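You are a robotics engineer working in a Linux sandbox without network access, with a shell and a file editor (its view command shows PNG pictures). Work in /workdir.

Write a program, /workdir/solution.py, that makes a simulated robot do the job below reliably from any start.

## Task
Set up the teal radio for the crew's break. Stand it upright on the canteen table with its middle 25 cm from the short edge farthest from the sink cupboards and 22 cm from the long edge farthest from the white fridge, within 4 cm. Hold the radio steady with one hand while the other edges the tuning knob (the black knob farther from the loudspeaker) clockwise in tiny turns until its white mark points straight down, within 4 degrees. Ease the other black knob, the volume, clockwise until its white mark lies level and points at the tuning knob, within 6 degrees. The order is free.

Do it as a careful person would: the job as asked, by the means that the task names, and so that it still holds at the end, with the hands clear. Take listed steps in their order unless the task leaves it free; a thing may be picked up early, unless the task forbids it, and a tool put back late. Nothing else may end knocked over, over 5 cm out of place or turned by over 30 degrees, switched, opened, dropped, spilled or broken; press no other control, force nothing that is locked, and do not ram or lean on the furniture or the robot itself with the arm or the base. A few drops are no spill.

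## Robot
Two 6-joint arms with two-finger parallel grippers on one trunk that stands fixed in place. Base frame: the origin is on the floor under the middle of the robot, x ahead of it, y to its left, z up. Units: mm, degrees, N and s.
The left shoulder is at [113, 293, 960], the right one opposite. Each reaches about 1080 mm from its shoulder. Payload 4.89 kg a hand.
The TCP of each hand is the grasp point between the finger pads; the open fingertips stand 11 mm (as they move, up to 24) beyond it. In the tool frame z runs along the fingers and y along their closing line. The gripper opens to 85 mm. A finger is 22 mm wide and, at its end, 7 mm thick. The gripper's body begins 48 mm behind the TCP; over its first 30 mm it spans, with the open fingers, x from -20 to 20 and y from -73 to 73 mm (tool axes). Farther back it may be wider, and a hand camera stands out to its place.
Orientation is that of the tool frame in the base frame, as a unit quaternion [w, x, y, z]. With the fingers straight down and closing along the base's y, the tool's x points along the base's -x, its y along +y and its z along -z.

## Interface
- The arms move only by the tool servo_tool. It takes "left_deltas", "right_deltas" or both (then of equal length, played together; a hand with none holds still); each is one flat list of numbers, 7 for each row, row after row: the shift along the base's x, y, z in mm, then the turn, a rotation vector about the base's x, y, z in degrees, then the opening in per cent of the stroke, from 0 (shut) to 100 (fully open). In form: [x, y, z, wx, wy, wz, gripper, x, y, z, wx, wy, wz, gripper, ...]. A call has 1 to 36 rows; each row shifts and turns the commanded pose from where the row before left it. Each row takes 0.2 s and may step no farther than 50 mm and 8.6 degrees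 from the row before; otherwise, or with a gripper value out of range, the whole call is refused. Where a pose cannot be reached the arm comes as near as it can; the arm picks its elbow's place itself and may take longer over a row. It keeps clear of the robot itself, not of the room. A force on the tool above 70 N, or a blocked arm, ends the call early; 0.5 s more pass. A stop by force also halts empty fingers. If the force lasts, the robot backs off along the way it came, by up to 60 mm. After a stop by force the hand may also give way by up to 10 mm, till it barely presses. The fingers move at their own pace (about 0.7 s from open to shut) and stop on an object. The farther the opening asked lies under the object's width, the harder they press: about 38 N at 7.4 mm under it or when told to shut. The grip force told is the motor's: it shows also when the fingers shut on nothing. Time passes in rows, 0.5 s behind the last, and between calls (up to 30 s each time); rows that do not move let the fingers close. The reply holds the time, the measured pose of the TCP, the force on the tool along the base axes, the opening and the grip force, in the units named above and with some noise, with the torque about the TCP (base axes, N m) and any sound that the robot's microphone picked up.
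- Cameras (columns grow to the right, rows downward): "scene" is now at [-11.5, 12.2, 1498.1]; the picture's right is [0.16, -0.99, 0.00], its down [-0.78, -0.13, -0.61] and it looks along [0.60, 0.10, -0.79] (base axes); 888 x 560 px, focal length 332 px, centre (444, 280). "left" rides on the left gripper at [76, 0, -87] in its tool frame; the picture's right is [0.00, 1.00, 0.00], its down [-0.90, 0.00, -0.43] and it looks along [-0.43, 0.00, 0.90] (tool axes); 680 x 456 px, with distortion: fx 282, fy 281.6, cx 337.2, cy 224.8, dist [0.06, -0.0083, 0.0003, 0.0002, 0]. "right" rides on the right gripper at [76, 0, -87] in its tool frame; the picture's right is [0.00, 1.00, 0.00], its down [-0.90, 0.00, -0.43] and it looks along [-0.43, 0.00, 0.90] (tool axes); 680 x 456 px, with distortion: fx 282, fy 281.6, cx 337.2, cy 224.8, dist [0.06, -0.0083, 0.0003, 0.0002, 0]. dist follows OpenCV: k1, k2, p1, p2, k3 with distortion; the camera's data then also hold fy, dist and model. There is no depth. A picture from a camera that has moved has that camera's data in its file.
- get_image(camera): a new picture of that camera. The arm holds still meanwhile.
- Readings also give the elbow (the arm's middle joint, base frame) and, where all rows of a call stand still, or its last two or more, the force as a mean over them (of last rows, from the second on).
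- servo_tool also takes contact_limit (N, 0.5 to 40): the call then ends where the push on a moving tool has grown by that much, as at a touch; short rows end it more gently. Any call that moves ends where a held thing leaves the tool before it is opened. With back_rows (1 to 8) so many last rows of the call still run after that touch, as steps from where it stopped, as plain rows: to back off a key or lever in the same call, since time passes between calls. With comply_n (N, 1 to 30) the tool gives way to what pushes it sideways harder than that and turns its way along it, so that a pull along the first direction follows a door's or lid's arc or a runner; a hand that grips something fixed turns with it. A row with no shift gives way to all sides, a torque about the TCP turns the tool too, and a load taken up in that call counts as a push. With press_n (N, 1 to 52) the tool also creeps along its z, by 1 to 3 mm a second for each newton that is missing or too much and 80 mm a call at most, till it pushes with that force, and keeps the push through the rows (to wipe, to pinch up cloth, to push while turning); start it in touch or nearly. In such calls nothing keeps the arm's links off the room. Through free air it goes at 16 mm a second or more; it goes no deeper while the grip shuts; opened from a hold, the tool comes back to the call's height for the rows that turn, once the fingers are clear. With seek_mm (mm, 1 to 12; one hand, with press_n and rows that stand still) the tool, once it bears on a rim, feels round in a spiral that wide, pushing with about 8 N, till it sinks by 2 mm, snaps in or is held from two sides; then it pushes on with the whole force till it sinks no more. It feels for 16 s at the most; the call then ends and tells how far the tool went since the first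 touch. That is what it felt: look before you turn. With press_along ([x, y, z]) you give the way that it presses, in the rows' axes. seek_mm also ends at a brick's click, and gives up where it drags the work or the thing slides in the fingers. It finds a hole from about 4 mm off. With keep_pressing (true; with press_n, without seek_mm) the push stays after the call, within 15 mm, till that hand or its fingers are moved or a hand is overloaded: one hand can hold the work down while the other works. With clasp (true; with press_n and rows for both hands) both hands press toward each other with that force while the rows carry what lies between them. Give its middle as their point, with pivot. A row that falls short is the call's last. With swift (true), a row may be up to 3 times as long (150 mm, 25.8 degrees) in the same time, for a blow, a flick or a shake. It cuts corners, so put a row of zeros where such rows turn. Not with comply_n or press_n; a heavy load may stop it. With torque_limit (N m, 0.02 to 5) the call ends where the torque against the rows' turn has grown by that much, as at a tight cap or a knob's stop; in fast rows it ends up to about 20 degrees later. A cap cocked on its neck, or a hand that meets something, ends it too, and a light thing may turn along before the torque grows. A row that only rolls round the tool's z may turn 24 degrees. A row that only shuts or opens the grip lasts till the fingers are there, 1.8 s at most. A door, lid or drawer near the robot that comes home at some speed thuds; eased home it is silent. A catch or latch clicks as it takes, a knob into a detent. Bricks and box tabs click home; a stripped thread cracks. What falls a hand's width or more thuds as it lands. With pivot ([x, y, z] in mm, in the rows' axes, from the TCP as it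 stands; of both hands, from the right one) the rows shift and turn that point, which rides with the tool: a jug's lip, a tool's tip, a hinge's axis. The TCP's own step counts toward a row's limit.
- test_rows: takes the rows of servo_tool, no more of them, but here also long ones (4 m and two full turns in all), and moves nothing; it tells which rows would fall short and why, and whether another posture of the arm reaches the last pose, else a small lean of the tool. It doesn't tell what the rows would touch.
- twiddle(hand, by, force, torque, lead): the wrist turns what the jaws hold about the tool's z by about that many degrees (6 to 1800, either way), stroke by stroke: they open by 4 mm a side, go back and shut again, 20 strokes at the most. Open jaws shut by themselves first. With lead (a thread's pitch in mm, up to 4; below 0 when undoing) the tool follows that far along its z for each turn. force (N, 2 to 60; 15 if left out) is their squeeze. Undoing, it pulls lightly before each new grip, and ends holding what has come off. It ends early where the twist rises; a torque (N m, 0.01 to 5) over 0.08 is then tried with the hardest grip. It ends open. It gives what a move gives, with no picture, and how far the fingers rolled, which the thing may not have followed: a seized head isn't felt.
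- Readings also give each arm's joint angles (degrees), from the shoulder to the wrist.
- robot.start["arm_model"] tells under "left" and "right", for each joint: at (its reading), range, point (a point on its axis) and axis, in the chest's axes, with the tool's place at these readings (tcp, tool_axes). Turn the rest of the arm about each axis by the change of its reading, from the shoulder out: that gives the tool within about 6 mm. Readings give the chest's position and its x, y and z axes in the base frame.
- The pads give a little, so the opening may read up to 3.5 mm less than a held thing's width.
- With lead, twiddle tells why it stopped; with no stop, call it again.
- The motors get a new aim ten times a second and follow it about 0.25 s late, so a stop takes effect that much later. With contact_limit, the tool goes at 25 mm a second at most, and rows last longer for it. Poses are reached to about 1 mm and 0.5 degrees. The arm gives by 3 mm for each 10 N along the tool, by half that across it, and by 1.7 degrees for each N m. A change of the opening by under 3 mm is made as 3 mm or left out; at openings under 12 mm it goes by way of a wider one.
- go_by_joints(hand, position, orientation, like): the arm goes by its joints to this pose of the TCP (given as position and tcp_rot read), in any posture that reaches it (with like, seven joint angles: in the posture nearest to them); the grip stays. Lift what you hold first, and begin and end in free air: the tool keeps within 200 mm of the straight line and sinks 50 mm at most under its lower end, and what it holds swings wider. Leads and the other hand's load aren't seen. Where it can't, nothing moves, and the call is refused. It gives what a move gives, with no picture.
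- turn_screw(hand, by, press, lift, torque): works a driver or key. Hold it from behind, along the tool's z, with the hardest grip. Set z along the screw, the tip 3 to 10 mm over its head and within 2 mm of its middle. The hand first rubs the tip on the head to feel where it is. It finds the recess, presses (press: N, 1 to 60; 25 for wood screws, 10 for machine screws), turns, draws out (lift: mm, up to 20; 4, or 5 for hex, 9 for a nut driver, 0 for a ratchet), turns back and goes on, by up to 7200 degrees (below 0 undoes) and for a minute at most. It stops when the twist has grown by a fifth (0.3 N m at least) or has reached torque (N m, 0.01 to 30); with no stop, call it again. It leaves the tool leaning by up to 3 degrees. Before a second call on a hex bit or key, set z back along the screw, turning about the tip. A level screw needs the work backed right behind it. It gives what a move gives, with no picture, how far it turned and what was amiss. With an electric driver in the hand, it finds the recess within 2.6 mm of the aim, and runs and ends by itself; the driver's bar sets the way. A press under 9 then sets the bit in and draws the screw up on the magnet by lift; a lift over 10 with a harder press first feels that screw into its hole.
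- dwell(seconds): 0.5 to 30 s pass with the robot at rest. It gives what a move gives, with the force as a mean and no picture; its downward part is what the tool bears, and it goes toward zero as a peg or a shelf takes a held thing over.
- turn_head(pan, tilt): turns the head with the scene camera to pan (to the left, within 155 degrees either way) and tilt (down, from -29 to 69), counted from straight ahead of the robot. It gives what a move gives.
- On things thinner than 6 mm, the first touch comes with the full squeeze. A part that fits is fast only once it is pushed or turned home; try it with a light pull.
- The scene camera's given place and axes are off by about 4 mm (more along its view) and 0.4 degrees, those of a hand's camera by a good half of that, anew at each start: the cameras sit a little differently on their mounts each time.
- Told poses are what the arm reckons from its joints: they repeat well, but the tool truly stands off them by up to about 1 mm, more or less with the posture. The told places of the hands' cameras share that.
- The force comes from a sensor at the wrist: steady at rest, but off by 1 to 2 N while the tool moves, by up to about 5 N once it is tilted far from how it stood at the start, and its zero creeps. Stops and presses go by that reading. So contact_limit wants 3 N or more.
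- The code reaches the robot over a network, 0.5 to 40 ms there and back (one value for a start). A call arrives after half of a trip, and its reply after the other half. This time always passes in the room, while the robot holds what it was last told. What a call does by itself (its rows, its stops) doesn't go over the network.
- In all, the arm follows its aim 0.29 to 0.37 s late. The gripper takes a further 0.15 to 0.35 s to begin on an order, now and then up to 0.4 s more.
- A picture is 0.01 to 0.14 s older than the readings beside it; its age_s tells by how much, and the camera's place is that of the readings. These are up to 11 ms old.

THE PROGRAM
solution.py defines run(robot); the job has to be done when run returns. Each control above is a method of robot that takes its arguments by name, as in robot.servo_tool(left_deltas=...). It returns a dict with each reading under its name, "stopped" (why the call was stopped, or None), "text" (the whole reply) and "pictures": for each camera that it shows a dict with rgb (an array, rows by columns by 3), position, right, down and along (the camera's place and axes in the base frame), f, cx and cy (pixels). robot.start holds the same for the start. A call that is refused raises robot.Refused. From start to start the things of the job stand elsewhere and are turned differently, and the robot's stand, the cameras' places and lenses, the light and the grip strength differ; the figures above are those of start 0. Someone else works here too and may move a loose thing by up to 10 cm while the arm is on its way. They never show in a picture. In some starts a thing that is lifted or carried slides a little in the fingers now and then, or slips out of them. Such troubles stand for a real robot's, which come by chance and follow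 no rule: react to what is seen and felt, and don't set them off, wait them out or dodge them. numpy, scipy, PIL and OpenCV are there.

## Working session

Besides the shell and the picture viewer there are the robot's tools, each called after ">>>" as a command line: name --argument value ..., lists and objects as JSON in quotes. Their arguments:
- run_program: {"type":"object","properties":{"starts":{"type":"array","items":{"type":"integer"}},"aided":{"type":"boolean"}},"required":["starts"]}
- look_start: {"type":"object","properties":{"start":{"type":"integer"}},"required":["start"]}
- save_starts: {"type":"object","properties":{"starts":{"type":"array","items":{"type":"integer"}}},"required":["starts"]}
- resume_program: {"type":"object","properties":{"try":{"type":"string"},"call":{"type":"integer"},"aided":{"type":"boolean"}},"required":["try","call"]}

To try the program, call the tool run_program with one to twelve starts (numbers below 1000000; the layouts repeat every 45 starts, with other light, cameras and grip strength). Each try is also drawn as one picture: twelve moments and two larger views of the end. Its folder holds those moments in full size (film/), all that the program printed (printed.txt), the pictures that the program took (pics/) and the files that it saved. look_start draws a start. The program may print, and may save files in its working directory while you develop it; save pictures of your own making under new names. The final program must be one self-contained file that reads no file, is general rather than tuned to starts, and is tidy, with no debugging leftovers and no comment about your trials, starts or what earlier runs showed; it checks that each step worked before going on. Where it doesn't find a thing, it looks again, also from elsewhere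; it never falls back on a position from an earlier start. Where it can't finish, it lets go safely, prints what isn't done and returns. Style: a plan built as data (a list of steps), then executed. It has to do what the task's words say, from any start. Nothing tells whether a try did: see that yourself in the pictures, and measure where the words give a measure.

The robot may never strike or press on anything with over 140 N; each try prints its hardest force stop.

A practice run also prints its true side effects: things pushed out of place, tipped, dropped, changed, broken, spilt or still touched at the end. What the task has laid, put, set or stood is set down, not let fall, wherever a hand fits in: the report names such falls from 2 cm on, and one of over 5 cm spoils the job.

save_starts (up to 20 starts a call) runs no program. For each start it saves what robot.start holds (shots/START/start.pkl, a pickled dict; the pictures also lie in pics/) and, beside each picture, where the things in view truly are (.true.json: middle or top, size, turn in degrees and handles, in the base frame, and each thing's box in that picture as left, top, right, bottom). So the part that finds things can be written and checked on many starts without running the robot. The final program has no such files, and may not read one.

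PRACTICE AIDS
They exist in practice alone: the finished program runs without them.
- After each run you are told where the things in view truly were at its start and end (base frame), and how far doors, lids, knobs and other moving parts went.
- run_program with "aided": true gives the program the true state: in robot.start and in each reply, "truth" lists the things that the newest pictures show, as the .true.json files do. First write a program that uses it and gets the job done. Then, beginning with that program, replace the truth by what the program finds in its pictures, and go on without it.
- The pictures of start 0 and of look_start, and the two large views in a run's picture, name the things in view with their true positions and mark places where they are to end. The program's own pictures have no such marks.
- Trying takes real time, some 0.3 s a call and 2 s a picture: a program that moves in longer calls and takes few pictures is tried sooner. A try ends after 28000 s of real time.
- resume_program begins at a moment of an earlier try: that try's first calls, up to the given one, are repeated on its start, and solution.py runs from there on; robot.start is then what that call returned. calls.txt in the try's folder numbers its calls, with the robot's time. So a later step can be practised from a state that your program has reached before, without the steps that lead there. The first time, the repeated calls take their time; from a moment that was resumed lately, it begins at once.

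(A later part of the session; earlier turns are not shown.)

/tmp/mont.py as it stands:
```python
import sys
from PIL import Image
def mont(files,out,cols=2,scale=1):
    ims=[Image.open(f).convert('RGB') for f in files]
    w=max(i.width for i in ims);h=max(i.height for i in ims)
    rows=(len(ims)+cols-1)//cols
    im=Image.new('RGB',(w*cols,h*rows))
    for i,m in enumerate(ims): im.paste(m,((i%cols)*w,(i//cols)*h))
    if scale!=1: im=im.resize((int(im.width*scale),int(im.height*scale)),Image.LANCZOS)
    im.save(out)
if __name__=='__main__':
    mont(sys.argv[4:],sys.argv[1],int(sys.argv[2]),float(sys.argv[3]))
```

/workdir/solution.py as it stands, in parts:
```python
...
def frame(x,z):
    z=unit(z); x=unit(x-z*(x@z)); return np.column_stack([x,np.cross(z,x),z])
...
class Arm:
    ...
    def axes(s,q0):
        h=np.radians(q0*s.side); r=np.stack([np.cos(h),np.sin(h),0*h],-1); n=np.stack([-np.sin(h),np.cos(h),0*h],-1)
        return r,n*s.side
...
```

>>> run_program --starts '[0,21,42,15,41]' --aided true

```text
start 0: the program ran to its end; ended at 12 s after 12 calls; force stops 0; side effects: none; picture: runs/007_start0/film.png
truly, at the start (base frame, mm): radio middle [772.0, 217.0, 827.0], turned 97.0 degrees; canteen table top top [984.0, 58.0, 731.0], turned -40.0 degrees; spray bottle trigger middle [753.0, 538.0, 956.0], turned to -0.0 degrees (shut 0.0, open 20.0); spray bottle middle [788.0, 526.0, 866.0], turned -20.0 degrees; dish cloth middle [865.0, -6.0, 732.0], its own corners [[774.0, -72.0, 731.0], [775.0, -72.0, 733.0], [871.0, 102.0, 732.0], [869.0, 104.0, 731.0]], 52% lying open
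truly, at the end (base frame, mm): radio middle [772.0, 217.0, 827.0], turned 97.0 degrees; canteen table top top [984.0, 58.0, 731.0], turned -40.0 degrees; spray bottle trigger middle [753.0, 538.0, 956.0], turned to -0.0 degrees (shut 0.0, open 20.0); spray bottle middle [788.0, 526.0, 866.0], turned -20.0 degrees; dish cloth middle [865.0, -6.0, 732.0], its own corners [[774.0, -72.0, 731.0], [775.0, -72.0, 733.0], [871.0, 102.0, 732.0], [869.0, 104.0, 731.0]], 52% lying open
truly, parts that move: spray bottle trigger turns from 0 (shut) to 20 (open) degrees: -0 at the start, -0 to -0 on the way, -0 at the end
1 head stopped None pics []
2 head stopped None pics []
3 head stopped None pics []
4 head stopped None pics []
5 head stopped None pics []
6 head stopped None pics []

start 21: the program ran to its end; ended at 12 s after 12 calls; force stops 0; side effects: none; picture: runs/007_start21/film.png
truly, at the start (base frame, mm): radio middle [793.0, 40.0, 819.0], turned 161.0 degrees; canteen table top top [1029.0, 205.0, 723.0], turned 50.0 degrees; radio tuning knob middle [717.0, 121.0, 779.0], turned to 140.0 degrees (shut 0.0, open 270.0); radio volume knob middle [761.0, 105.0, 779.0], turned to 40.0 degrees (shut 0.0, open 270.0); spray bottle trigger middle [546.0, -22.0, 948.0], turned to -0.0 degrees (shut 0.0, open 20.0); spray bottle middle [559.0, 12.0, 858.0], turned 70.0 degrees
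truly, at the end (base frame, mm): radio middle [793.0, 40.0, 819.0], turned 161.0 degrees; canteen table top top [1029.0, 205.0, 723.0], turned 50.0 degrees; radio tuning knob middle [717.0, 121.0, 779.0], turned to 140.0 degrees (shut 0.0, open 270.0); radio volume knob middle [761.0, 105.0, 779.0], turned to 40.0 degrees (shut 0.0, open 270.0); spray bottle trigger middle [546.0, -22.0, 948.0], turned to -0.0 degrees (shut 0.0, open 20.0); spray bottle middle [559.0, 12.0, 858.0], turned 70.0 degrees
truly, parts that move: radio tuning knob turns from 0 (shut) to 270 (open) degrees: 140 at the start, 140 to 140 on the way, 140 at the end; radio volume knob turns from 0 (shut) to 270 (open) degrees: 40 at the start, 40 to 40 on the way, 40 at the end; spray bottle trigger turns from 0 (shut) to 20 (open) degrees: -0 at the start, -0 to -0 on the way, -0 at the end
1 head stopped None pics []
2 head stopped None pics []
3 head stopped None pics []
4 head stopped None pics []
5 head stopped None pics []
6 head stopped None pics []

start 42: the program ran to its end; ended at 12 s after 12 calls; force stops 0; side effects: none; picture: runs/007_start42/film.png
truly, at the start (base frame, mm): radio middle [854.0, 63.0, 824.0], turned 26.0 degrees; canteen table top top [1175.0, 41.0, 728.0], turned 46.0 degrees; spray bottle trigger middle [678.0, -152.0, 953.0], turned to -0.0 degrees (shut 0.0, open 20.0); spray bottle middle [693.0, -118.0, 863.0], turned 66.0 degrees
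truly, at the end (base frame, mm): radio middle [854.0, 63.0, 824.0], turned 26.0 degrees; canteen table top top [1175.0, 41.0, 728.0], turned 46.0 degrees; spray bottle trigger middle [678.0, -152.0, 953.0], turned to -0.0 degrees (shut 0.0, open 20.0); spray bottle middle [693.0, -118.0, 863.0], turned 66.0 degrees
truly, parts that move: spray bottle trigger turns from 0 (shut) to 20 (open) degrees: -0 at the start, -0 to -0 on the way, -0 at the end
1 head stopped None pics []
2 head stopped None pics []
3 head stopped None pics []
4 head stopped None pics []
5 head stopped None pics []
6 head stopped None pics []

start 15: the program ran to its end; ended at 11 s after 12 calls; force stops 0; side effects: none; picture: runs/007_start15/film.png
truly, at the start (base frame, mm): radio middle [556.0, -418.0, 823.0], turned 145.0 degrees; canteen table top top [533.0, -771.0, 727.0], turned -95.0 degrees; radio tuning knob middle [505.0, -319.0, 783.0], turned to 140.0 degrees (shut 0.0, open 270.0); radio volume knob middle [544.0, -346.0, 783.0], turned to 40.0 degrees (shut 0.0, open 270.0); dish cloth middle [412.0, -709.0, 728.0], its own corners [[307.0, -672.0, 728.0], [308.0, -673.0, 729.0], [505.0, -652.0, 729.0], [505.0, -650.0, 728.0]], 52% lying open; spray bottle trigger middle [798.0, -309.0, 953.0], turned to -0.0 degrees (shut 0.0, open 20.0); bread roll middle [566.0, -870.0, 753.0]; spray bottle middle [807.0, -344.0, 862.0], turned -75.0 degrees; side plate middle [569.0, -875.0, 738.0], turned -95.0 degrees; tumbler middle [787.0, -794.0, 773.0], turned -95.0 degrees; teaspoon middle [318.0, -873.0, 734.0], turned -25.0 degrees
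truly, at the end (base frame, mm): radio middle [556.0, -418.0, 823.0], turned 145.0 degrees; canteen table top top [533.0, -771.0, 727.0], turned -95.0 degrees; radio tuning knob middle [505.0, -319.0, 783.0], turned to 140.0 degrees (shut 0.0, open 270.0); dish cloth middle [412.0, -709.0, 728.0], its own corners [[307.0, -672.0, 728.0], [308.0, -673.0, 729.0], [505.0, -652.0, 729.0], [505.0, -650.0, 728.0]], 52% lying open; bread roll middle [566.0, -870.0, 753.0]; spray bottle middle [807.0, -344.0, 862.0], turned -75.0 degrees; side plate middle [569.0, -875.0, 738.0], turned -95.0 degrees; tumbler middle [787.0, -794.0, 773.0], turned -95.0 degrees; teaspoon middle [318.0, -873.0, 734.0], turned -25.0 degrees
truly, parts that move: radio tuning knob turns from 0 (shut) to 270 (open) degrees: 140 at the start, 140 to 140 on the way, 140 at the end; radio volume knob turns from 0 (shut) to 270 (open) degrees: 40 at the start, 40 to 40 on the way, 40 at the end; spray bottle trigger turns from 0 (shut) to 20 (open) degrees: -0 at the start, -0 to -0 on the way, -0 at the end
1 head stopped None pics []
2 head stopped None pics []
3 head stopped None pics []
4 head stopped None pics []
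5 head stopped None pics []
6 head stopped None pics []

start 41: the program ran to its end; ended at 12 s after 12 calls; force stops 0; side effects: none; picture: runs/007_start41/film.png
truly, at the start (base frame, mm): radio middle [516.0, 593.0, 828.0], turned 127.0 degrees; canteen table top top [771.0, 520.0, 732.0], turned -5.0 degrees; spray bottle middle [343.0, 794.0, 867.0], turned 15.0 degrees; dish cloth middle [709.0, 400.0, 733.0], its own corners [[672.0, 294.0, 733.0], [673.0, 295.0, 734.0], [652.0, 492.0, 734.0], [650.0, 492.0, 733.0]], 52% lying open
truly, at the end (base frame, mm): radio middle [516.0, 593.0, 828.0], turned 127.0 degrees; canteen table top top [771.0, 520.0, 732.0], turned -5.0 degrees; spray bottle middle [343.0, 794.0, 867.0], turned 15.0 degrees; dish cloth middle [709.0, 400.0, 733.0], its own corners [[672.0, 294.0, 733.0], [673.0, 295.0, 734.0], [652.0, 492.0, 734.0], [650.0, 492.0, 733.0]], 52% lying open
1 head stopped None pics []
2 head stopped None pics []
3 head stopped None pics []
4 head stopped None pics []
5 head stopped None pics []
6 head stopped None pics []
```

```bash
cd /workdir/runs; for s in 0 42; do python3 /tmp/mont.py /tmp/p$s.png 3 0.62 $(ls 007_start$s/pics/*_scene.png | tail -6 | tac); done; python3 /tmp/mont.py /tmp/a.png 1 1 /tmp/p0.png /tmp/p42.png
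```

```text
(no output)
```

View /tmp/a.png

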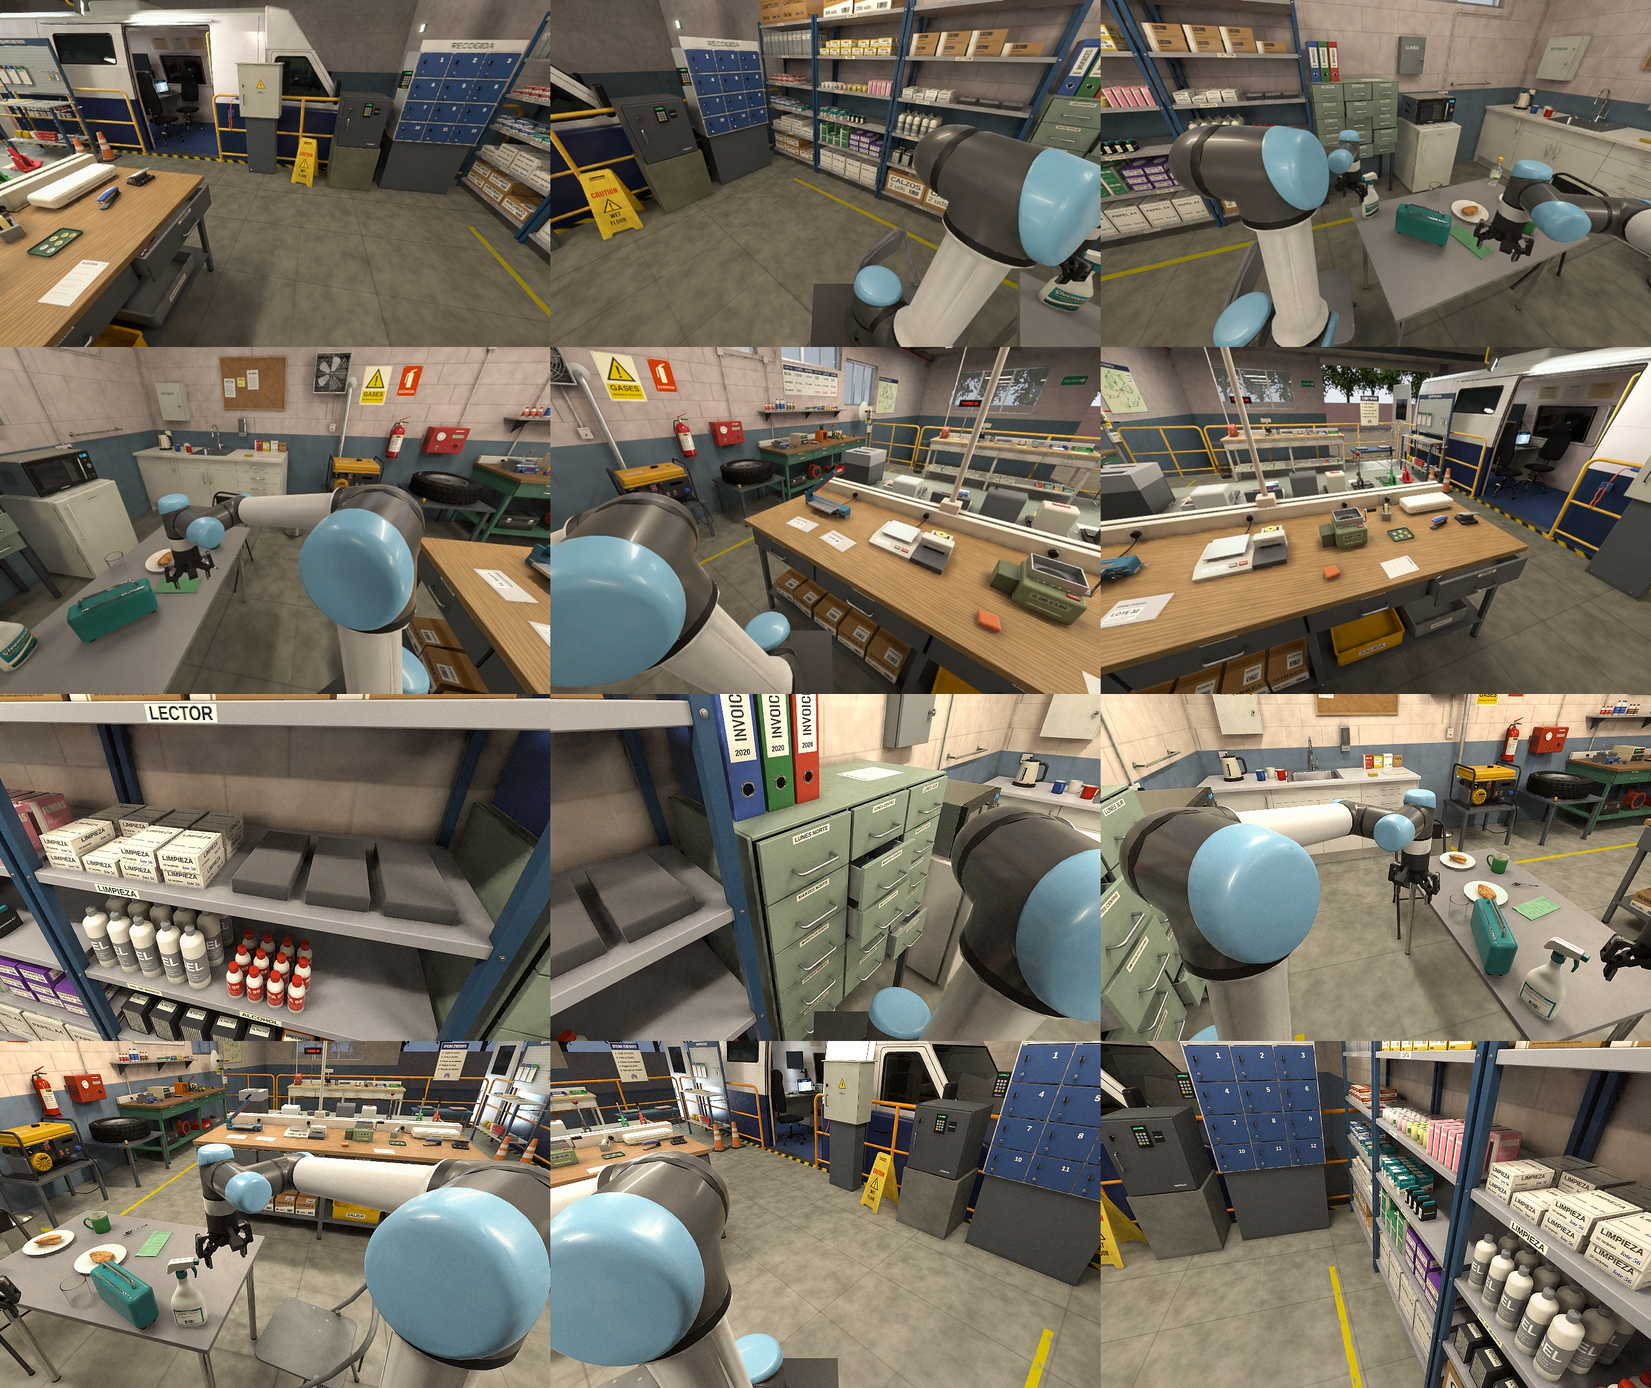

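```bash
cd /workdir/dev && cat > p1_base.py <<'E'
"""Stands the teal radio at its place on the canteen table and sets its two knobs.

Units are mm, degrees and N; places are given in the robot's base frame.
"""
import itertools
from dataclasses import dataclass, field, replace

import cv2
import numpy as np
from scipy import ndimage, optimize
from scipy.spatial.transform import Rotation

# What the task asks for. Marks count clockwise from straight up, seen from the front.
FROM_SHORT_EDGE, FROM_LONG_EDGE = 250.0, 220.0
PLACE_TOLERANCE = 40.0
TUNING_TOLERANCE, VOLUME_TOLERANCE = 4.0, 6.0

UP = np.array([0.0, 0.0, 1.0])
STROKE = 85.0                                     # the jaws' full opening
HAND_CAMERA = np.array([76.0, 0.0, -87.0])        # in the tool frame
PARKED = np.array([0.0, -5.0, 85.0, 80.0, 90.0, 0.0])   # joints: hand high and out of the head's view


class Trouble(Exception):
    """A step could not be done."""


# ---------------------------------------------------------------- geometry

def unit(vector):
    vector = np.asarray(vector, float)
    return vector / np.linalg.norm(vector, axis=-1, keepdims=True)


def wrap(angle):
    return (angle + 180.0) % 360.0 - 180.0


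def heading(angle):
    """The level unit vector that points along this yaw angle."""
    angle = np.radians(angle)
    return np.stack([np.cos(angle), np.sin(angle), np.zeros_like(angle)], -1)


def bearing(vector):
    return np.degrees(np.arctan2(vector[..., 1], vector[..., 0]))


def turn(axis, angle):
    return Rotation.from_rotvec(np.radians(angle)[..., None] * unit(axis)).as_matrix()


def tool_frame(x, z):
    """The orientation whose fingers point along z, with the camera's side toward x."""
    z = unit(z)
    x = unit(x - z * np.sum(x * z, -1, keepdims=True))
    return np.stack([x, np.cross(z, x), np.broadcast_to(z, x.shape)], -1)


def angle_between(first, second):
    return np.degrees(Rotation.from_matrix(first @ second.T).magnitude())


def box_distance(points, half):
    """Signed distance from points to a box about the origin."""
    beyond = np.abs(points) - half
    return np.linalg.norm(np.maximum(beyond, 0), axis=-1) + np.minimum(beyond.max(-1), 0)


def grid(*axes):
    return np.stack(np.meshgrid(*axes, indexing="ij"), -1)


def straight(start, end, step=25.0, swing=5.0):
    """Poses along the straight way between two poses, the first one left out."""
    (p0, r0), (p1, r1) = start, end
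    spin = Rotation.from_matrix(r1 @ r0.T).as_rotvec()
    count = max(1, np.ceil(np.linalg.norm(p1 - p0) / step), np.ceil(np.degrees(np.linalg.norm(spin)) / swing))
    share = np.arange(1, count + 1)[:, None] / count
    return p0 + share * (p1 - p0), Rotation.from_rotvec(share * spin).as_matrix() @ r0


# ---------------------------------------------------------------- the arms' build

class Build:
    """Kinematics and bulk of one arm. All methods also take stacks of poses."""

    def __init__(self, start, name):
        model = start["arm_model"][name]
        points = np.array(model["point"]) + start["chest position"]
        tcp = np.array(model["tcp"]) + start["chest position"]
        self.side = 1.0 if name == "right" else -1.0
        self.base = points[0]
        self.limits = np.delete(np.array(model["range"]), 2, 0)
        inward = self.side * np.array(model["axis"][1])
        self.upper_offset, self.fore_offset, self.wrist_offset = (points[[1, 3, 5]] - self.base) @ inward
        flat = points - np.outer(points @ inward, inward)
        self.upper = np.linalg.norm(flat[3] - flat[1])
        self.fore = np.linalg.norm(flat[4] - flat[3])
        self.wrist = abs((points[6] - points[5]) @ model["axis"][5])
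        self.tool = abs((tcp - points[5]) @ model["tool_axes"][2])

    def _plane(self, swing):
        """The arm's outward direction, and the normal of its plane toward the robot's middle."""
        return heading(self.side * swing), self.side * heading(self.side * swing + 90.0)

    def _chain(self, joints):
        out, inward = self._plane(joints[..., 0])
        shoulder, elbow, wrist1, wrist2, roll = (np.radians(joints[..., i, None]) for i in range(1, 6))

        def leaning(angle):
            return out * np.sin(angle) + UP * np.cos(angle)

        bend = self.base + self.upper * leaning(shoulder)
        cuff = bend + self.fore * leaning(shoulder + elbow)
        pitch = shoulder + elbow - wrist1 + np.pi / 2
        pin = leaning(pitch)
        z = inward * np.cos(wrist2) + leaning(pitch + np.pi / 2) * np.sin(wrist2)
        x = -pin * np.cos(roll) - self.side * np.cross(z, pin) * np.sin(roll)
        tcp = cuff + self.wrist_offset * inward + self.wrist * pin + self.tool * z
        return inward, bend, cuff, pin, tcp, np.stack([x, np.cross(z, x), z], -1)

    def pose(self, joints):
        return self._chain(joints)[-2:]

    def solve(self, position, rotation, flip=1.0):
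        """Joint angles for a pose; NaN where it is out of comfortable reach.

        flip = 1 suits a hand that points down. With flip = -1 a level hand has the
        wrist and the camera above it, so that it can work close over a table.
        """
        x, z = rotation[..., 0], rotation[..., 2]
        centre = position - self.tool * z - self.base
        reach = np.maximum(np.hypot(centre[..., 0], centre[..., 1]), self.wrist_offset)
        swing = self.side * bearing(centre) - np.degrees(np.arcsin(self.wrist_offset / reach))
        out, inward = self._plane(swing)
        wrist2 = flip * np.arccos(np.clip(np.sum(z * inward, -1), -1, 1))
        pitch = np.arctan2(flip * np.sum(z * out, -1), flip * z[..., 2]) - np.pi / 2
        pin = out * np.sin(pitch)[..., None] + UP * np.cos(pitch)[..., None]
        cuff = centre - self.wrist * pin
        ahead, above = np.sum(cuff * out, -1), cuff[..., 2]
        cosine = (ahead ** 2 + above ** 2 - self.upper ** 2 - self.fore ** 2) / (2 * self.upper * self.fore)
        elbow = np.arccos(np.clip(cosine, -1, 1))
        shoulder = np.arctan2(ahead, above) - np.arctan2(self.fore * np.sin(elbow),
                                                         self.upper + self.fore * np.cos(elbow))
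        roll = self.side * np.arctan2(-np.sum(x * np.cross(z, pin), -1), -np.sum(x * pin, -1))
        wrist1 = (np.degrees(shoulder + elbow - pitch) + 166.0) % 360.0 - 76.0
        joints = np.stack([swing, np.degrees(shoulder), np.degrees(elbow), wrist1,
                           np.degrees(wrist2), np.degrees(roll)], -1)
        easy = np.all((joints > self.limits[:, 0] + 6) & (joints < self.limits[:, 1] - 6), -1)
        easy &= (joints[..., 2] > 16) & (joints[..., 2] < 145) & (np.abs(np.sin(wrist2)) > 0.35)
        return np.where(easy[..., None], joints, np.nan)

    def bulk(self, joints, opening=STROKE):
        """Balls that wrap the arm, from the shoulder to the fingertips: centres and radii."""
        inward, bend, cuff, pin, tcp, rotation = self._chain(joints)
        x, y, z = (rotation[..., i] for i in range(3))
        centre = tcp - self.tool * z
        upper, fore = self.upper_offset * inward, self.fore_offset * inward
        rods = [(self.base - 20 * inward, self.base + upper + 15 * inward, 66, 4),
                (self.base + upper, bend + upper, 54, 9),
                (bend + upper + 15 * inward, bend + fore, 68, 4),
                (bend + fore, cuff + fore, 45, 11),
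                (cuff - 12 * inward, centre - self.wrist * pin, 46, 5),
                (centre - (self.wrist + 14) * pin, centre, 44, 5),
                (centre - 14 * z, tcp - 95 * z, 41, 7),
                (tcp + 45 * x - 100 * z, tcp + rotation @ HAND_CAMERA - 8 * z, 27, 2)]
        for side in (-1, 1):
            knuckle = tcp - 62 * z + side * (42 + opening / 8) * y
            pad = tcp + side * (opening / 2 + 4) * y
            rods += [(tcp - 72 * z + side * 18 * y, knuckle, 23, 3),
                     (knuckle + 20 * z, pad - 20 * z, 17, 3),
                     (pad - 12 * z, pad + 10 * z, 12, 3)]
        centres = [a + share * (b - a) for a, b, _, count in rods for share in np.linspace(0, 1, count)]
        return np.stack(centres, -2), np.array([float(r) for _, _, r, count in rods for _ in range(count)])


# ---------------------------------------------------------------- moving

class Hand:
    """One arm's readings and moves. A move that doesn't arrive raises Trouble."""

    def __init__(self, robot, readings, name):
        self.robot, self.readings, self.name = robot, readings, name
        self.build = Build(robot.start, name)
        self.asked = STROKE

    @property
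    def pose(self):
        w, x, y, z = self.readings[self.name + "_tcp_rot"]
        return np.array(self.readings[self.name + "_position"]), Rotation.from_quat([x, y, z, w]).as_matrix()

    @property
    def joints(self):
        return np.delete(np.array(self.readings[self.name + "_joint angles"]), 2)

    @property
    def flip(self):
        return 1.0 if self.joints[4] > 0 else -1.0

    @property
    def width(self):
        return self.readings[self.name + "_grip_width"]

    @property
    def squeeze(self):
        return self.readings[self.name + "_gripper_force"]

    def bulk(self):
        return self.build.bulk(self.joints, self.width)

    def force(self):
        """The force on the tool, as a mean at rest."""
        self.readings.update(self.robot.dwell(seconds=0.6))
        return np.array(self.readings[self.name + "_wrist_force"])

    def _play(self, rows, **options):
        share = np.full((len(rows), 1), 100.0 * np.clip(self.asked / STROKE, 0, 1))
        reply = self.robot.servo_tool(**{self.name + "_deltas": np.hstack([rows, share]).ravel().tolist()}, **options)
        self.readings.update(reply)
        return reply["stopped"]

    def grip(self, opening):
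        self.asked = opening
        self._play(np.zeros((1, 6)))

    def feel_along(self, positions, rotations, **options):
        """Goes through these poses, a row each. Returns why it was stopped, or None."""
        position, rotation = self.pose
        shifts = np.diff(np.vstack([position, positions]), axis=0)
        before = np.concatenate([rotation[None], rotations[:-1]])
        turns = np.degrees(Rotation.from_matrix(rotations @ before.transpose(0, 2, 1)).as_rotvec())
        rows = np.hstack([shifts, turns])
        for part in np.array_split(rows, np.ceil(len(rows) / 36)):
            stopped = self._play(part, **options)
            if stopped:
                return stopped
        return None

    def _check(self, position, rotation, stopped):
        if stopped or np.linalg.norm(self.pose[0] - position) > 6 or angle_between(self.pose[1], rotation) > 3:
            raise Trouble(f"the {self.name} hand didn't get where it was sent ({stopped or 'it fell short'})")

    def follow(self, positions, rotations, **options):
        self._check(positions[-1], rotations[-1], self.feel_along(positions, rotations, **options))

    def go(self, position, rotation=None, step=25.0, swing=5.0, **options):
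        rotation = self.pose[1] if rotation is None else rotation
        self.follow(*straight(self.pose, (position, rotation), step, swing), **options)

    def sweep(self, start, end):
        """Joint angles along the even way between two postures, the first one left out."""
        fine = np.linspace(start, end, 41)
        positions, rotations = self.build.pose(fine)
        shift = np.linalg.norm(np.diff(positions, axis=0), axis=1).max()
        spin = np.degrees(Rotation.from_matrix(rotations[1:] @ rotations[:-1].transpose(0, 2, 1)).magnitude().max())
        return np.linspace(start, end, 2 + int(40 * max(shift / 35.0, spin / 7.0)))[1:]

    def travel(self, joints):
        """Goes to a posture through free air."""
        if self.flip * joints[4] > 0:
            if np.abs(joints - self.joints).max() > 0.5:
                self.follow(*self.build.pose(self.sweep(self.joints, joints)))
            return
        position, rotation = self.build.pose(joints)
        x, y, z, w = Rotation.from_matrix(rotation).as_quat().tolist()
        reply = self.robot.go_by_joints(hand=self.name, position=position.tolist(), orientation=[w, x, y, z],
                                        like=np.insert(joints, 2, 0.0).tolist())
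        self.readings.update(reply)
        self._check(position, rotation, reply["stopped"])

    def aim(self, target, posture=PARKED):
        """The posture that turns the hand's camera on a point while the wrist stays at that posture's place."""
        position, rotation = self.build.pose(posture)
        centre = position - self.build.tool * rotation[:, 2]
        sight = unit(target - centre)
        rotation = tool_frame(-heading(bearing(centre - self.build.base)), sight)
        rotation = rotation @ turn([0, 1, 0], 7.0)
        return self.build.solve(centre + self.build.tool * rotation[:, 2], rotation)


# ---------------------------------------------------------------- pictures

class View:
    """A picture with its camera, with lens distortion and colour cast taken out."""

    def __init__(self, picture, balls):
        self.position = np.array(picture["position"], float)
        self.axes = np.array([picture["right"], picture["down"], picture["along"]], float)
        self.focal = np.array([picture["f"], picture.get("fy", picture["f"])])
        self.middle = np.array([picture["cx"], picture["cy"]])
        rgb = np.asarray(picture["rgb"], np.float32)
        self.shape = rgb.shape[:2]
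        if "dist" in picture:
            lens = np.array([[self.focal[0], 0, self.middle[0]], [0, self.focal[1], self.middle[1]], [0, 0, 1]])
            maps = cv2.initUndistortRectifyMap(lens, np.array(picture["dist"], float), None, lens,
                                               self.shape[::-1], cv2.CV_32FC1)
            rgb = cv2.remap(rgb, *maps, cv2.INTER_LINEAR)
            self.open = cv2.remap(np.ones(self.shape, np.float32), *maps, cv2.INTER_LINEAR) > 0.99
        else:
            self.open = np.ones(self.shape, bool)
        self.rays = self.ray(grid(*map(np.arange, self.shape))[..., ::-1]).astype(np.float32)
        self.hidden = self._behind(*balls)
        self.open &= ~self.hidden
        self.rgb = rgb / self._cast(rgb)
        self.grey = self.rgb.mean(-1)

    def _behind(self, centres, radii):
        """The pixels that the robot's own arms may cover."""
        coarse = self.rays[::2, ::2].reshape(-1, 3)
        offsets = centres - self.position
        distances = np.linalg.norm(offsets, axis=1)
        outside = distances > radii + 12
        offsets, distances, radii = offsets[outside], distances[outside], radii[outside]
        covered = (coarse @ unit(offsets).T.astype(np.float32) > np.sqrt(1 - ((radii + 2) / distances) ** 2)).any(1)
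        covered = covered.reshape(self.rays[::2, ::2].shape[:2]).astype(np.uint8)
        return cv2.resize(covered, self.shape[::-1], interpolation=cv2.INTER_NEAREST) > 0

    def _cast(self, rgb):
        """The tint of the picture's greys."""
        pixels = cv2.blur(rgb, (5, 5))[self.open][::7]
        pixels = pixels[(pixels.mean(1) > 35) & (pixels.max(1) < 245)]
        tints = pixels / pixels.mean(1, keepdims=True)
        cast = np.ones(3)
        for spread in (0.25, 0.15, 0.08):
            near = np.abs(tints - cast).max(1) < spread
            if near.sum() > 200:
                cast = np.median(tints[near], 0)
        return cast.astype(np.float32)

    def ray(self, pixels):
        plane = (pixels - self.middle) / self.focal
        return unit(plane @ self.axes[:2] + self.axes[2])

    def project(self, points):
        local = (points - self.position) @ self.axes.T
        depth = np.maximum(local[..., 2:], 1e-3)
        return np.clip(self.middle + self.focal * local[..., :2] / depth, -1e4, 1e4)

    def on_plane(self, pixels, point, normal):
        rays = self.ray(pixels)
        return self.position + rays * (((point - self.position) @ normal) / (rays @ normal))[..., None]

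    def at(self, image, pixels):
        """An image's values at these pixels; zero outside the picture."""
        flat = pixels.reshape(-1, 2).astype(np.float32)
        padded = np.vstack([flat, np.zeros((-len(flat) % 1024, 2), np.float32)]).reshape(-1, 1024, 2)
        values = cv2.remap(image.astype(np.float32, copy=False), padded, None, cv2.INTER_LINEAR)
        return values.reshape((-1,) + image.shape[2:])[:len(flat)].reshape(pixels.shape[:-1] + image.shape[2:])

    def sample(self, image, points):
        return self.at(image, self.project(points))

    def shows(self, points):
        return self.sample(self.open, points) > 0.99
E
cat > exp4.py <<'E'
import pickle
def run(robot):
    readings=dict(robot.start); hands=[Hand(robot,readings,n) for n in ('left','right')]
    th={t['name']:t for t in robot.start['truth']}; shots={}
    def snap(c,name):
        rep=robot.get_image(camera=c); readings.update(rep)
        p=dict(rep['pictures'][c]); p['rgb']=cv2.imencode('.png',p['rgb'])[1]
        shots[name]=(p,{k:v for k,v in readings.items() if k not in ('pictures','text','truth','arm_model')})
        for t in rep['truth']: th[t['name']]=t
    for h in hands: h.go(h.pose[0]*[1,1,0]+[0,0,1120])
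    for h in sorted(hands,key=lambda h:-h.joints[0]): h.travel(PARKED)
    snap('scene','scene0')
    c=np.array(th['radio']['centre']); T=th['canteen table top']
    for h in hands: h.travel(h.aim(c-[0,0,60]))
    readings.update(robot.turn_head(pan=float(bearing(c)),tilt=45)); snap('scene','scene1')
    snap('left','left'); snap('right','right')
    for h in hands: h.travel(PARKED)
    for i,s in enumerate((1,-1)):
        readings.update(robot.turn_head(pan=float(np.clip(bearing(np.array(T['top'])+s*1300*heading(T['yaw'])),-150,150)),tilt=35)); snap('scene',f'end{i}')
    st={k:v for k,v in robot.start.items() if k!='pictures'}
    pickle.dump((st,shots,th),open('survey.pkl','wb'))
E
cat p1_base.py exp4.py > ../solution.py
```

```text
(no output)
```

>>> run_program --starts '[42,15]' --aided true

```text
start 42: the program ran to its end; ended at 17 s after 17 calls; force stops 0; side effects: none; picture: runs/008_start42/film.png
truly, at the start (base frame, mm): radio middle [854.0, 63.0, 824.0], turned 26.0 degrees; canteen table top top [1175.0, 41.0, 728.0], turned 46.0 degrees; spray bottle trigger middle [678.0, -152.0, 953.0], turned to -0.0 degrees (shut 0.0, open 20.0); spray bottle middle [693.0, -118.0, 863.0], turned 66.0 degrees
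truly, at the end (base frame, mm): radio middle [854.0, 63.0, 824.0], turned 26.0 degrees; canteen table top top [1175.0, 41.0, 728.0], turned 46.0 degrees; spray bottle trigger middle [678.0, -152.0, 953.0], turned to -0.0 degrees (shut 0.0, open 20.0)
truly, parts that move: spray bottle trigger turns from 0 (shut) to 20 (open) degrees: -0 at the start, -0 to -0 on the way, -0 at the end; radio tuning knob turns from 0 (shut) to 270 (open) degrees: 140 at the start, 140 to 140 on the way, 140 at the end; radio volume knob turns from 0 (shut) to 270 (open) degrees: 40 at the start, 40 to 40 on the way, 40 at the end

start 15: the program ran to its end; ended at 22 s after 17 calls; force stops 0; side effects: none; picture: runs/008_start15/film.png
truly, at the start (base frame, mm): radio middle [556.0, -418.0, 823.0], turned 145.0 degrees; canteen table top top [533.0, -771.0, 727.0], turned -95.0 degrees; radio tuning knob middle [505.0, -319.0, 783.0], turned to 140.0 degrees (shut 0.0, open 270.0); radio volume knob middle [544.0, -346.0, 783.0], turned to 40.0 degrees (shut 0.0, open 270.0); dish cloth middle [412.0, -709.0, 728.0], its own corners [[307.0, -672.0, 728.0], [308.0, -673.0, 729.0], [505.0, -652.0, 729.0], [505.0, -650.0, 728.0]], 52% lying open; spray bottle trigger middle [798.0, -309.0, 953.0], turned to -0.0 degrees (shut 0.0, open 20.0); bread roll middle [566.0, -870.0, 753.0]; spray bottle middle [807.0, -344.0, 862.0], turned -75.0 degrees; side plate middle [569.0, -875.0, 738.0], turned -95.0 degrees; tumbler middle [787.0, -794.0, 773.0], turned -95.0 degrees; teaspoon middle [318.0, -873.0, 734.0], turned -25.0 degrees
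truly, at the end (base frame, mm): radio middle [556.0, -418.0, 823.0], turned 145.0 degrees; canteen table top top [533.0, -771.0, 727.0], turned -95.0 degrees; radio tuning knob middle [505.0, -319.0, 783.0], turned to 140.0 degrees (shut 0.0, open 270.0); radio volume knob middle [544.0, -346.0, 783.0], turned to 40.0 degrees (shut 0.0, open 270.0); spray bottle trigger middle [798.0, -309.0, 953.0], turned to -0.0 degrees (shut 0.0, open 20.0)
truly, parts that move: radio tuning knob turns from 0 (shut) to 270 (open) degrees: 140 at the start, 140 to 140 on the way, 140 at the end; radio volume knob turns from 0 (shut) to 270 (open) degrees: 40 at the start, 40 to 40 on the way, 40 at the end; spray bottle trigger turns from 0 (shut) to 20 (open) degrees: -0 at the start, -0 to -0 on the way, -0 at the end
```

```bash
cd /workdir/dev && cat > devlib.py <<'E'
import pickle, glob, re, types, time, json
import numpy as np, cv2
def lib(*parts):
    src=''.join(open(f'/workdir/dev/{p}').read() for p in parts)
    import sys
    m=types.ModuleType('sol'); sys.modules['sol']=m; exec(compile(src,'sol','exec'),m.__dict__); return m
class FakeRobot:
    def __init__(s,st): s.start=st
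def load(S,path,names=None):
    st,shots,th=pickle.load(open(path,'rb')); views={}
    for n,(p,rd) in shots.items():
        if names and n not in names: continue
        p=dict(p); p['rgb']=cv2.imdecode(p['rgb'],1)
        hs=[S.Hand(FakeRobot(st),rd,h).bulk() for h in ('left','right')]
        views[n]=S.View(p,(np.vstack([h[0] for h in hs]),np.concatenate([h[1] for h in hs])))
    return st,views,th
def show(v,mask=True):
    im=np.clip(v.rgb,0,255).astype(np.uint8).copy()
    if mask:
        cs,_=cv2.findContours((~v.open).astype(np.uint8),cv2.RETR_LIST,cv2.CHAIN_APPROX_NONE); cv2.drawContours(im,cs,-1,(255,0,0),1)
    return im
def sheet(ims,out,cols=3,scale=1):
    ims=[np.dstack([i]*3) if i.ndim==2 else i for i in ims]
    w=max(i.shape[1] for i in ims); h=max(i.shape[0] for i in ims); rows=(len(ims)+cols-1)//cols
    S=np.zeros((h*rows,w*cols,3),np.uint8)
    for k,i in enumerate(ims): S[k//cols*h:k//cols*h+i.shape[0],k%cols*w:k%cols*w+i.shape[1]]=np.clip(i,0,255)
    if scale!=1: S=cv2.resize(S,None,fx=scale,fy=scale,interpolation=cv2.INTER_AREA if scale<1 else cv2.INTER_CUBIC)
    cv2.imwrite(out,S[...,::-1])
def surveys():
    return sorted(((int(re.search(r'start(\d+)',p)[1]),p) for p in glob.glob('/workdir/runs/*/survey.pkl')))
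E
python3 - <<'E'
from devlib import *
S=lib('p1_base.py'); ims=[]
for n,p in surveys():
    t=time.time(); st,V,th=load(S,p); print(time.time()-t); ims+=[show(V[k]) for k in ('scene0','scene1','left','right','end0','end1')]
sheet(ims,'/tmp/a.png',3,0.62)
E
```

```text
0.5858769416809082
0.5501503944396973
```

View /tmp/a.png

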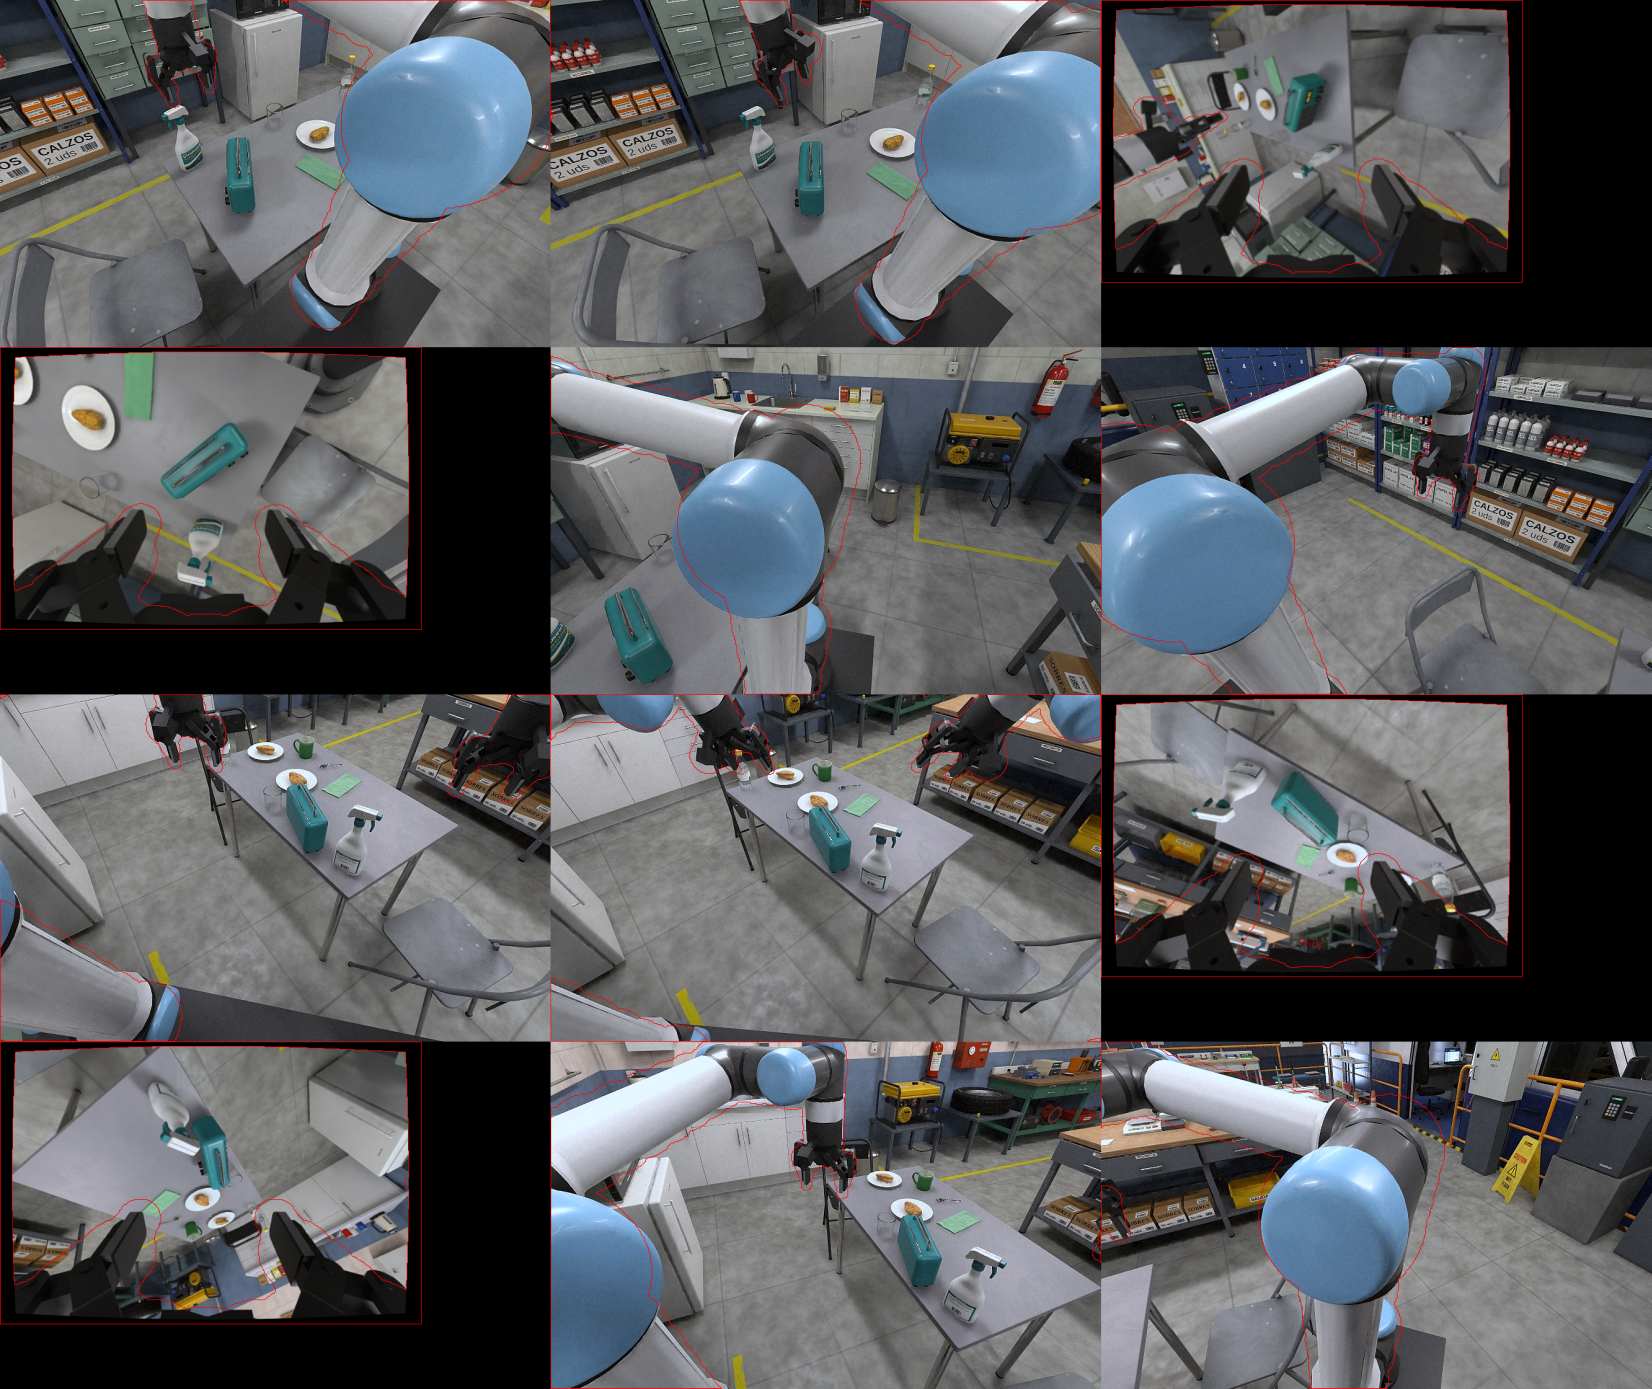

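```bash
cd /workdir/dev && sed -i 's/(bend + upper + 15 \* inward, bend + fore, 68, 4)/(bend + upper + 25 * inward, bend + fore, 68, 5)/; s/(self.base + upper, bend + upper, 54, 9)/(self.base + upper, bend + upper, 58, 9)/' p1_base.py && python3 - <<'E'
s=open('exp4.py').read()
a=s.index("    for h in hands: h.travel(PARKED)\n    for i,s"); b=s.index("    st={k:v")
s=s[:a]+'''    for h in hands: h.travel(PARKED)
    for i,s in enumerate((1,-1)):
        tg=np.array(T['top'])+s*1450*heading(T['yaw'])-280*UP
        readings.update(robot.turn_head(pan=float(np.clip(bearing(tg),-150,150)),tilt=35)); snap('scene',f'end{i}')
        h=hands[0] if tg[1]>0 else hands[1]; q=h.aim(tg)
        if np.isfinite(q).all() and tg[0]>0: h.travel(q); snap(h.name,f'hend{i}'); h.travel(PARKED)
'''+s[b:]
open('exp4.py','w').write(s)
E
cat p1_base.py exp4.py > ../solution.py
```

```text
(no output)
```

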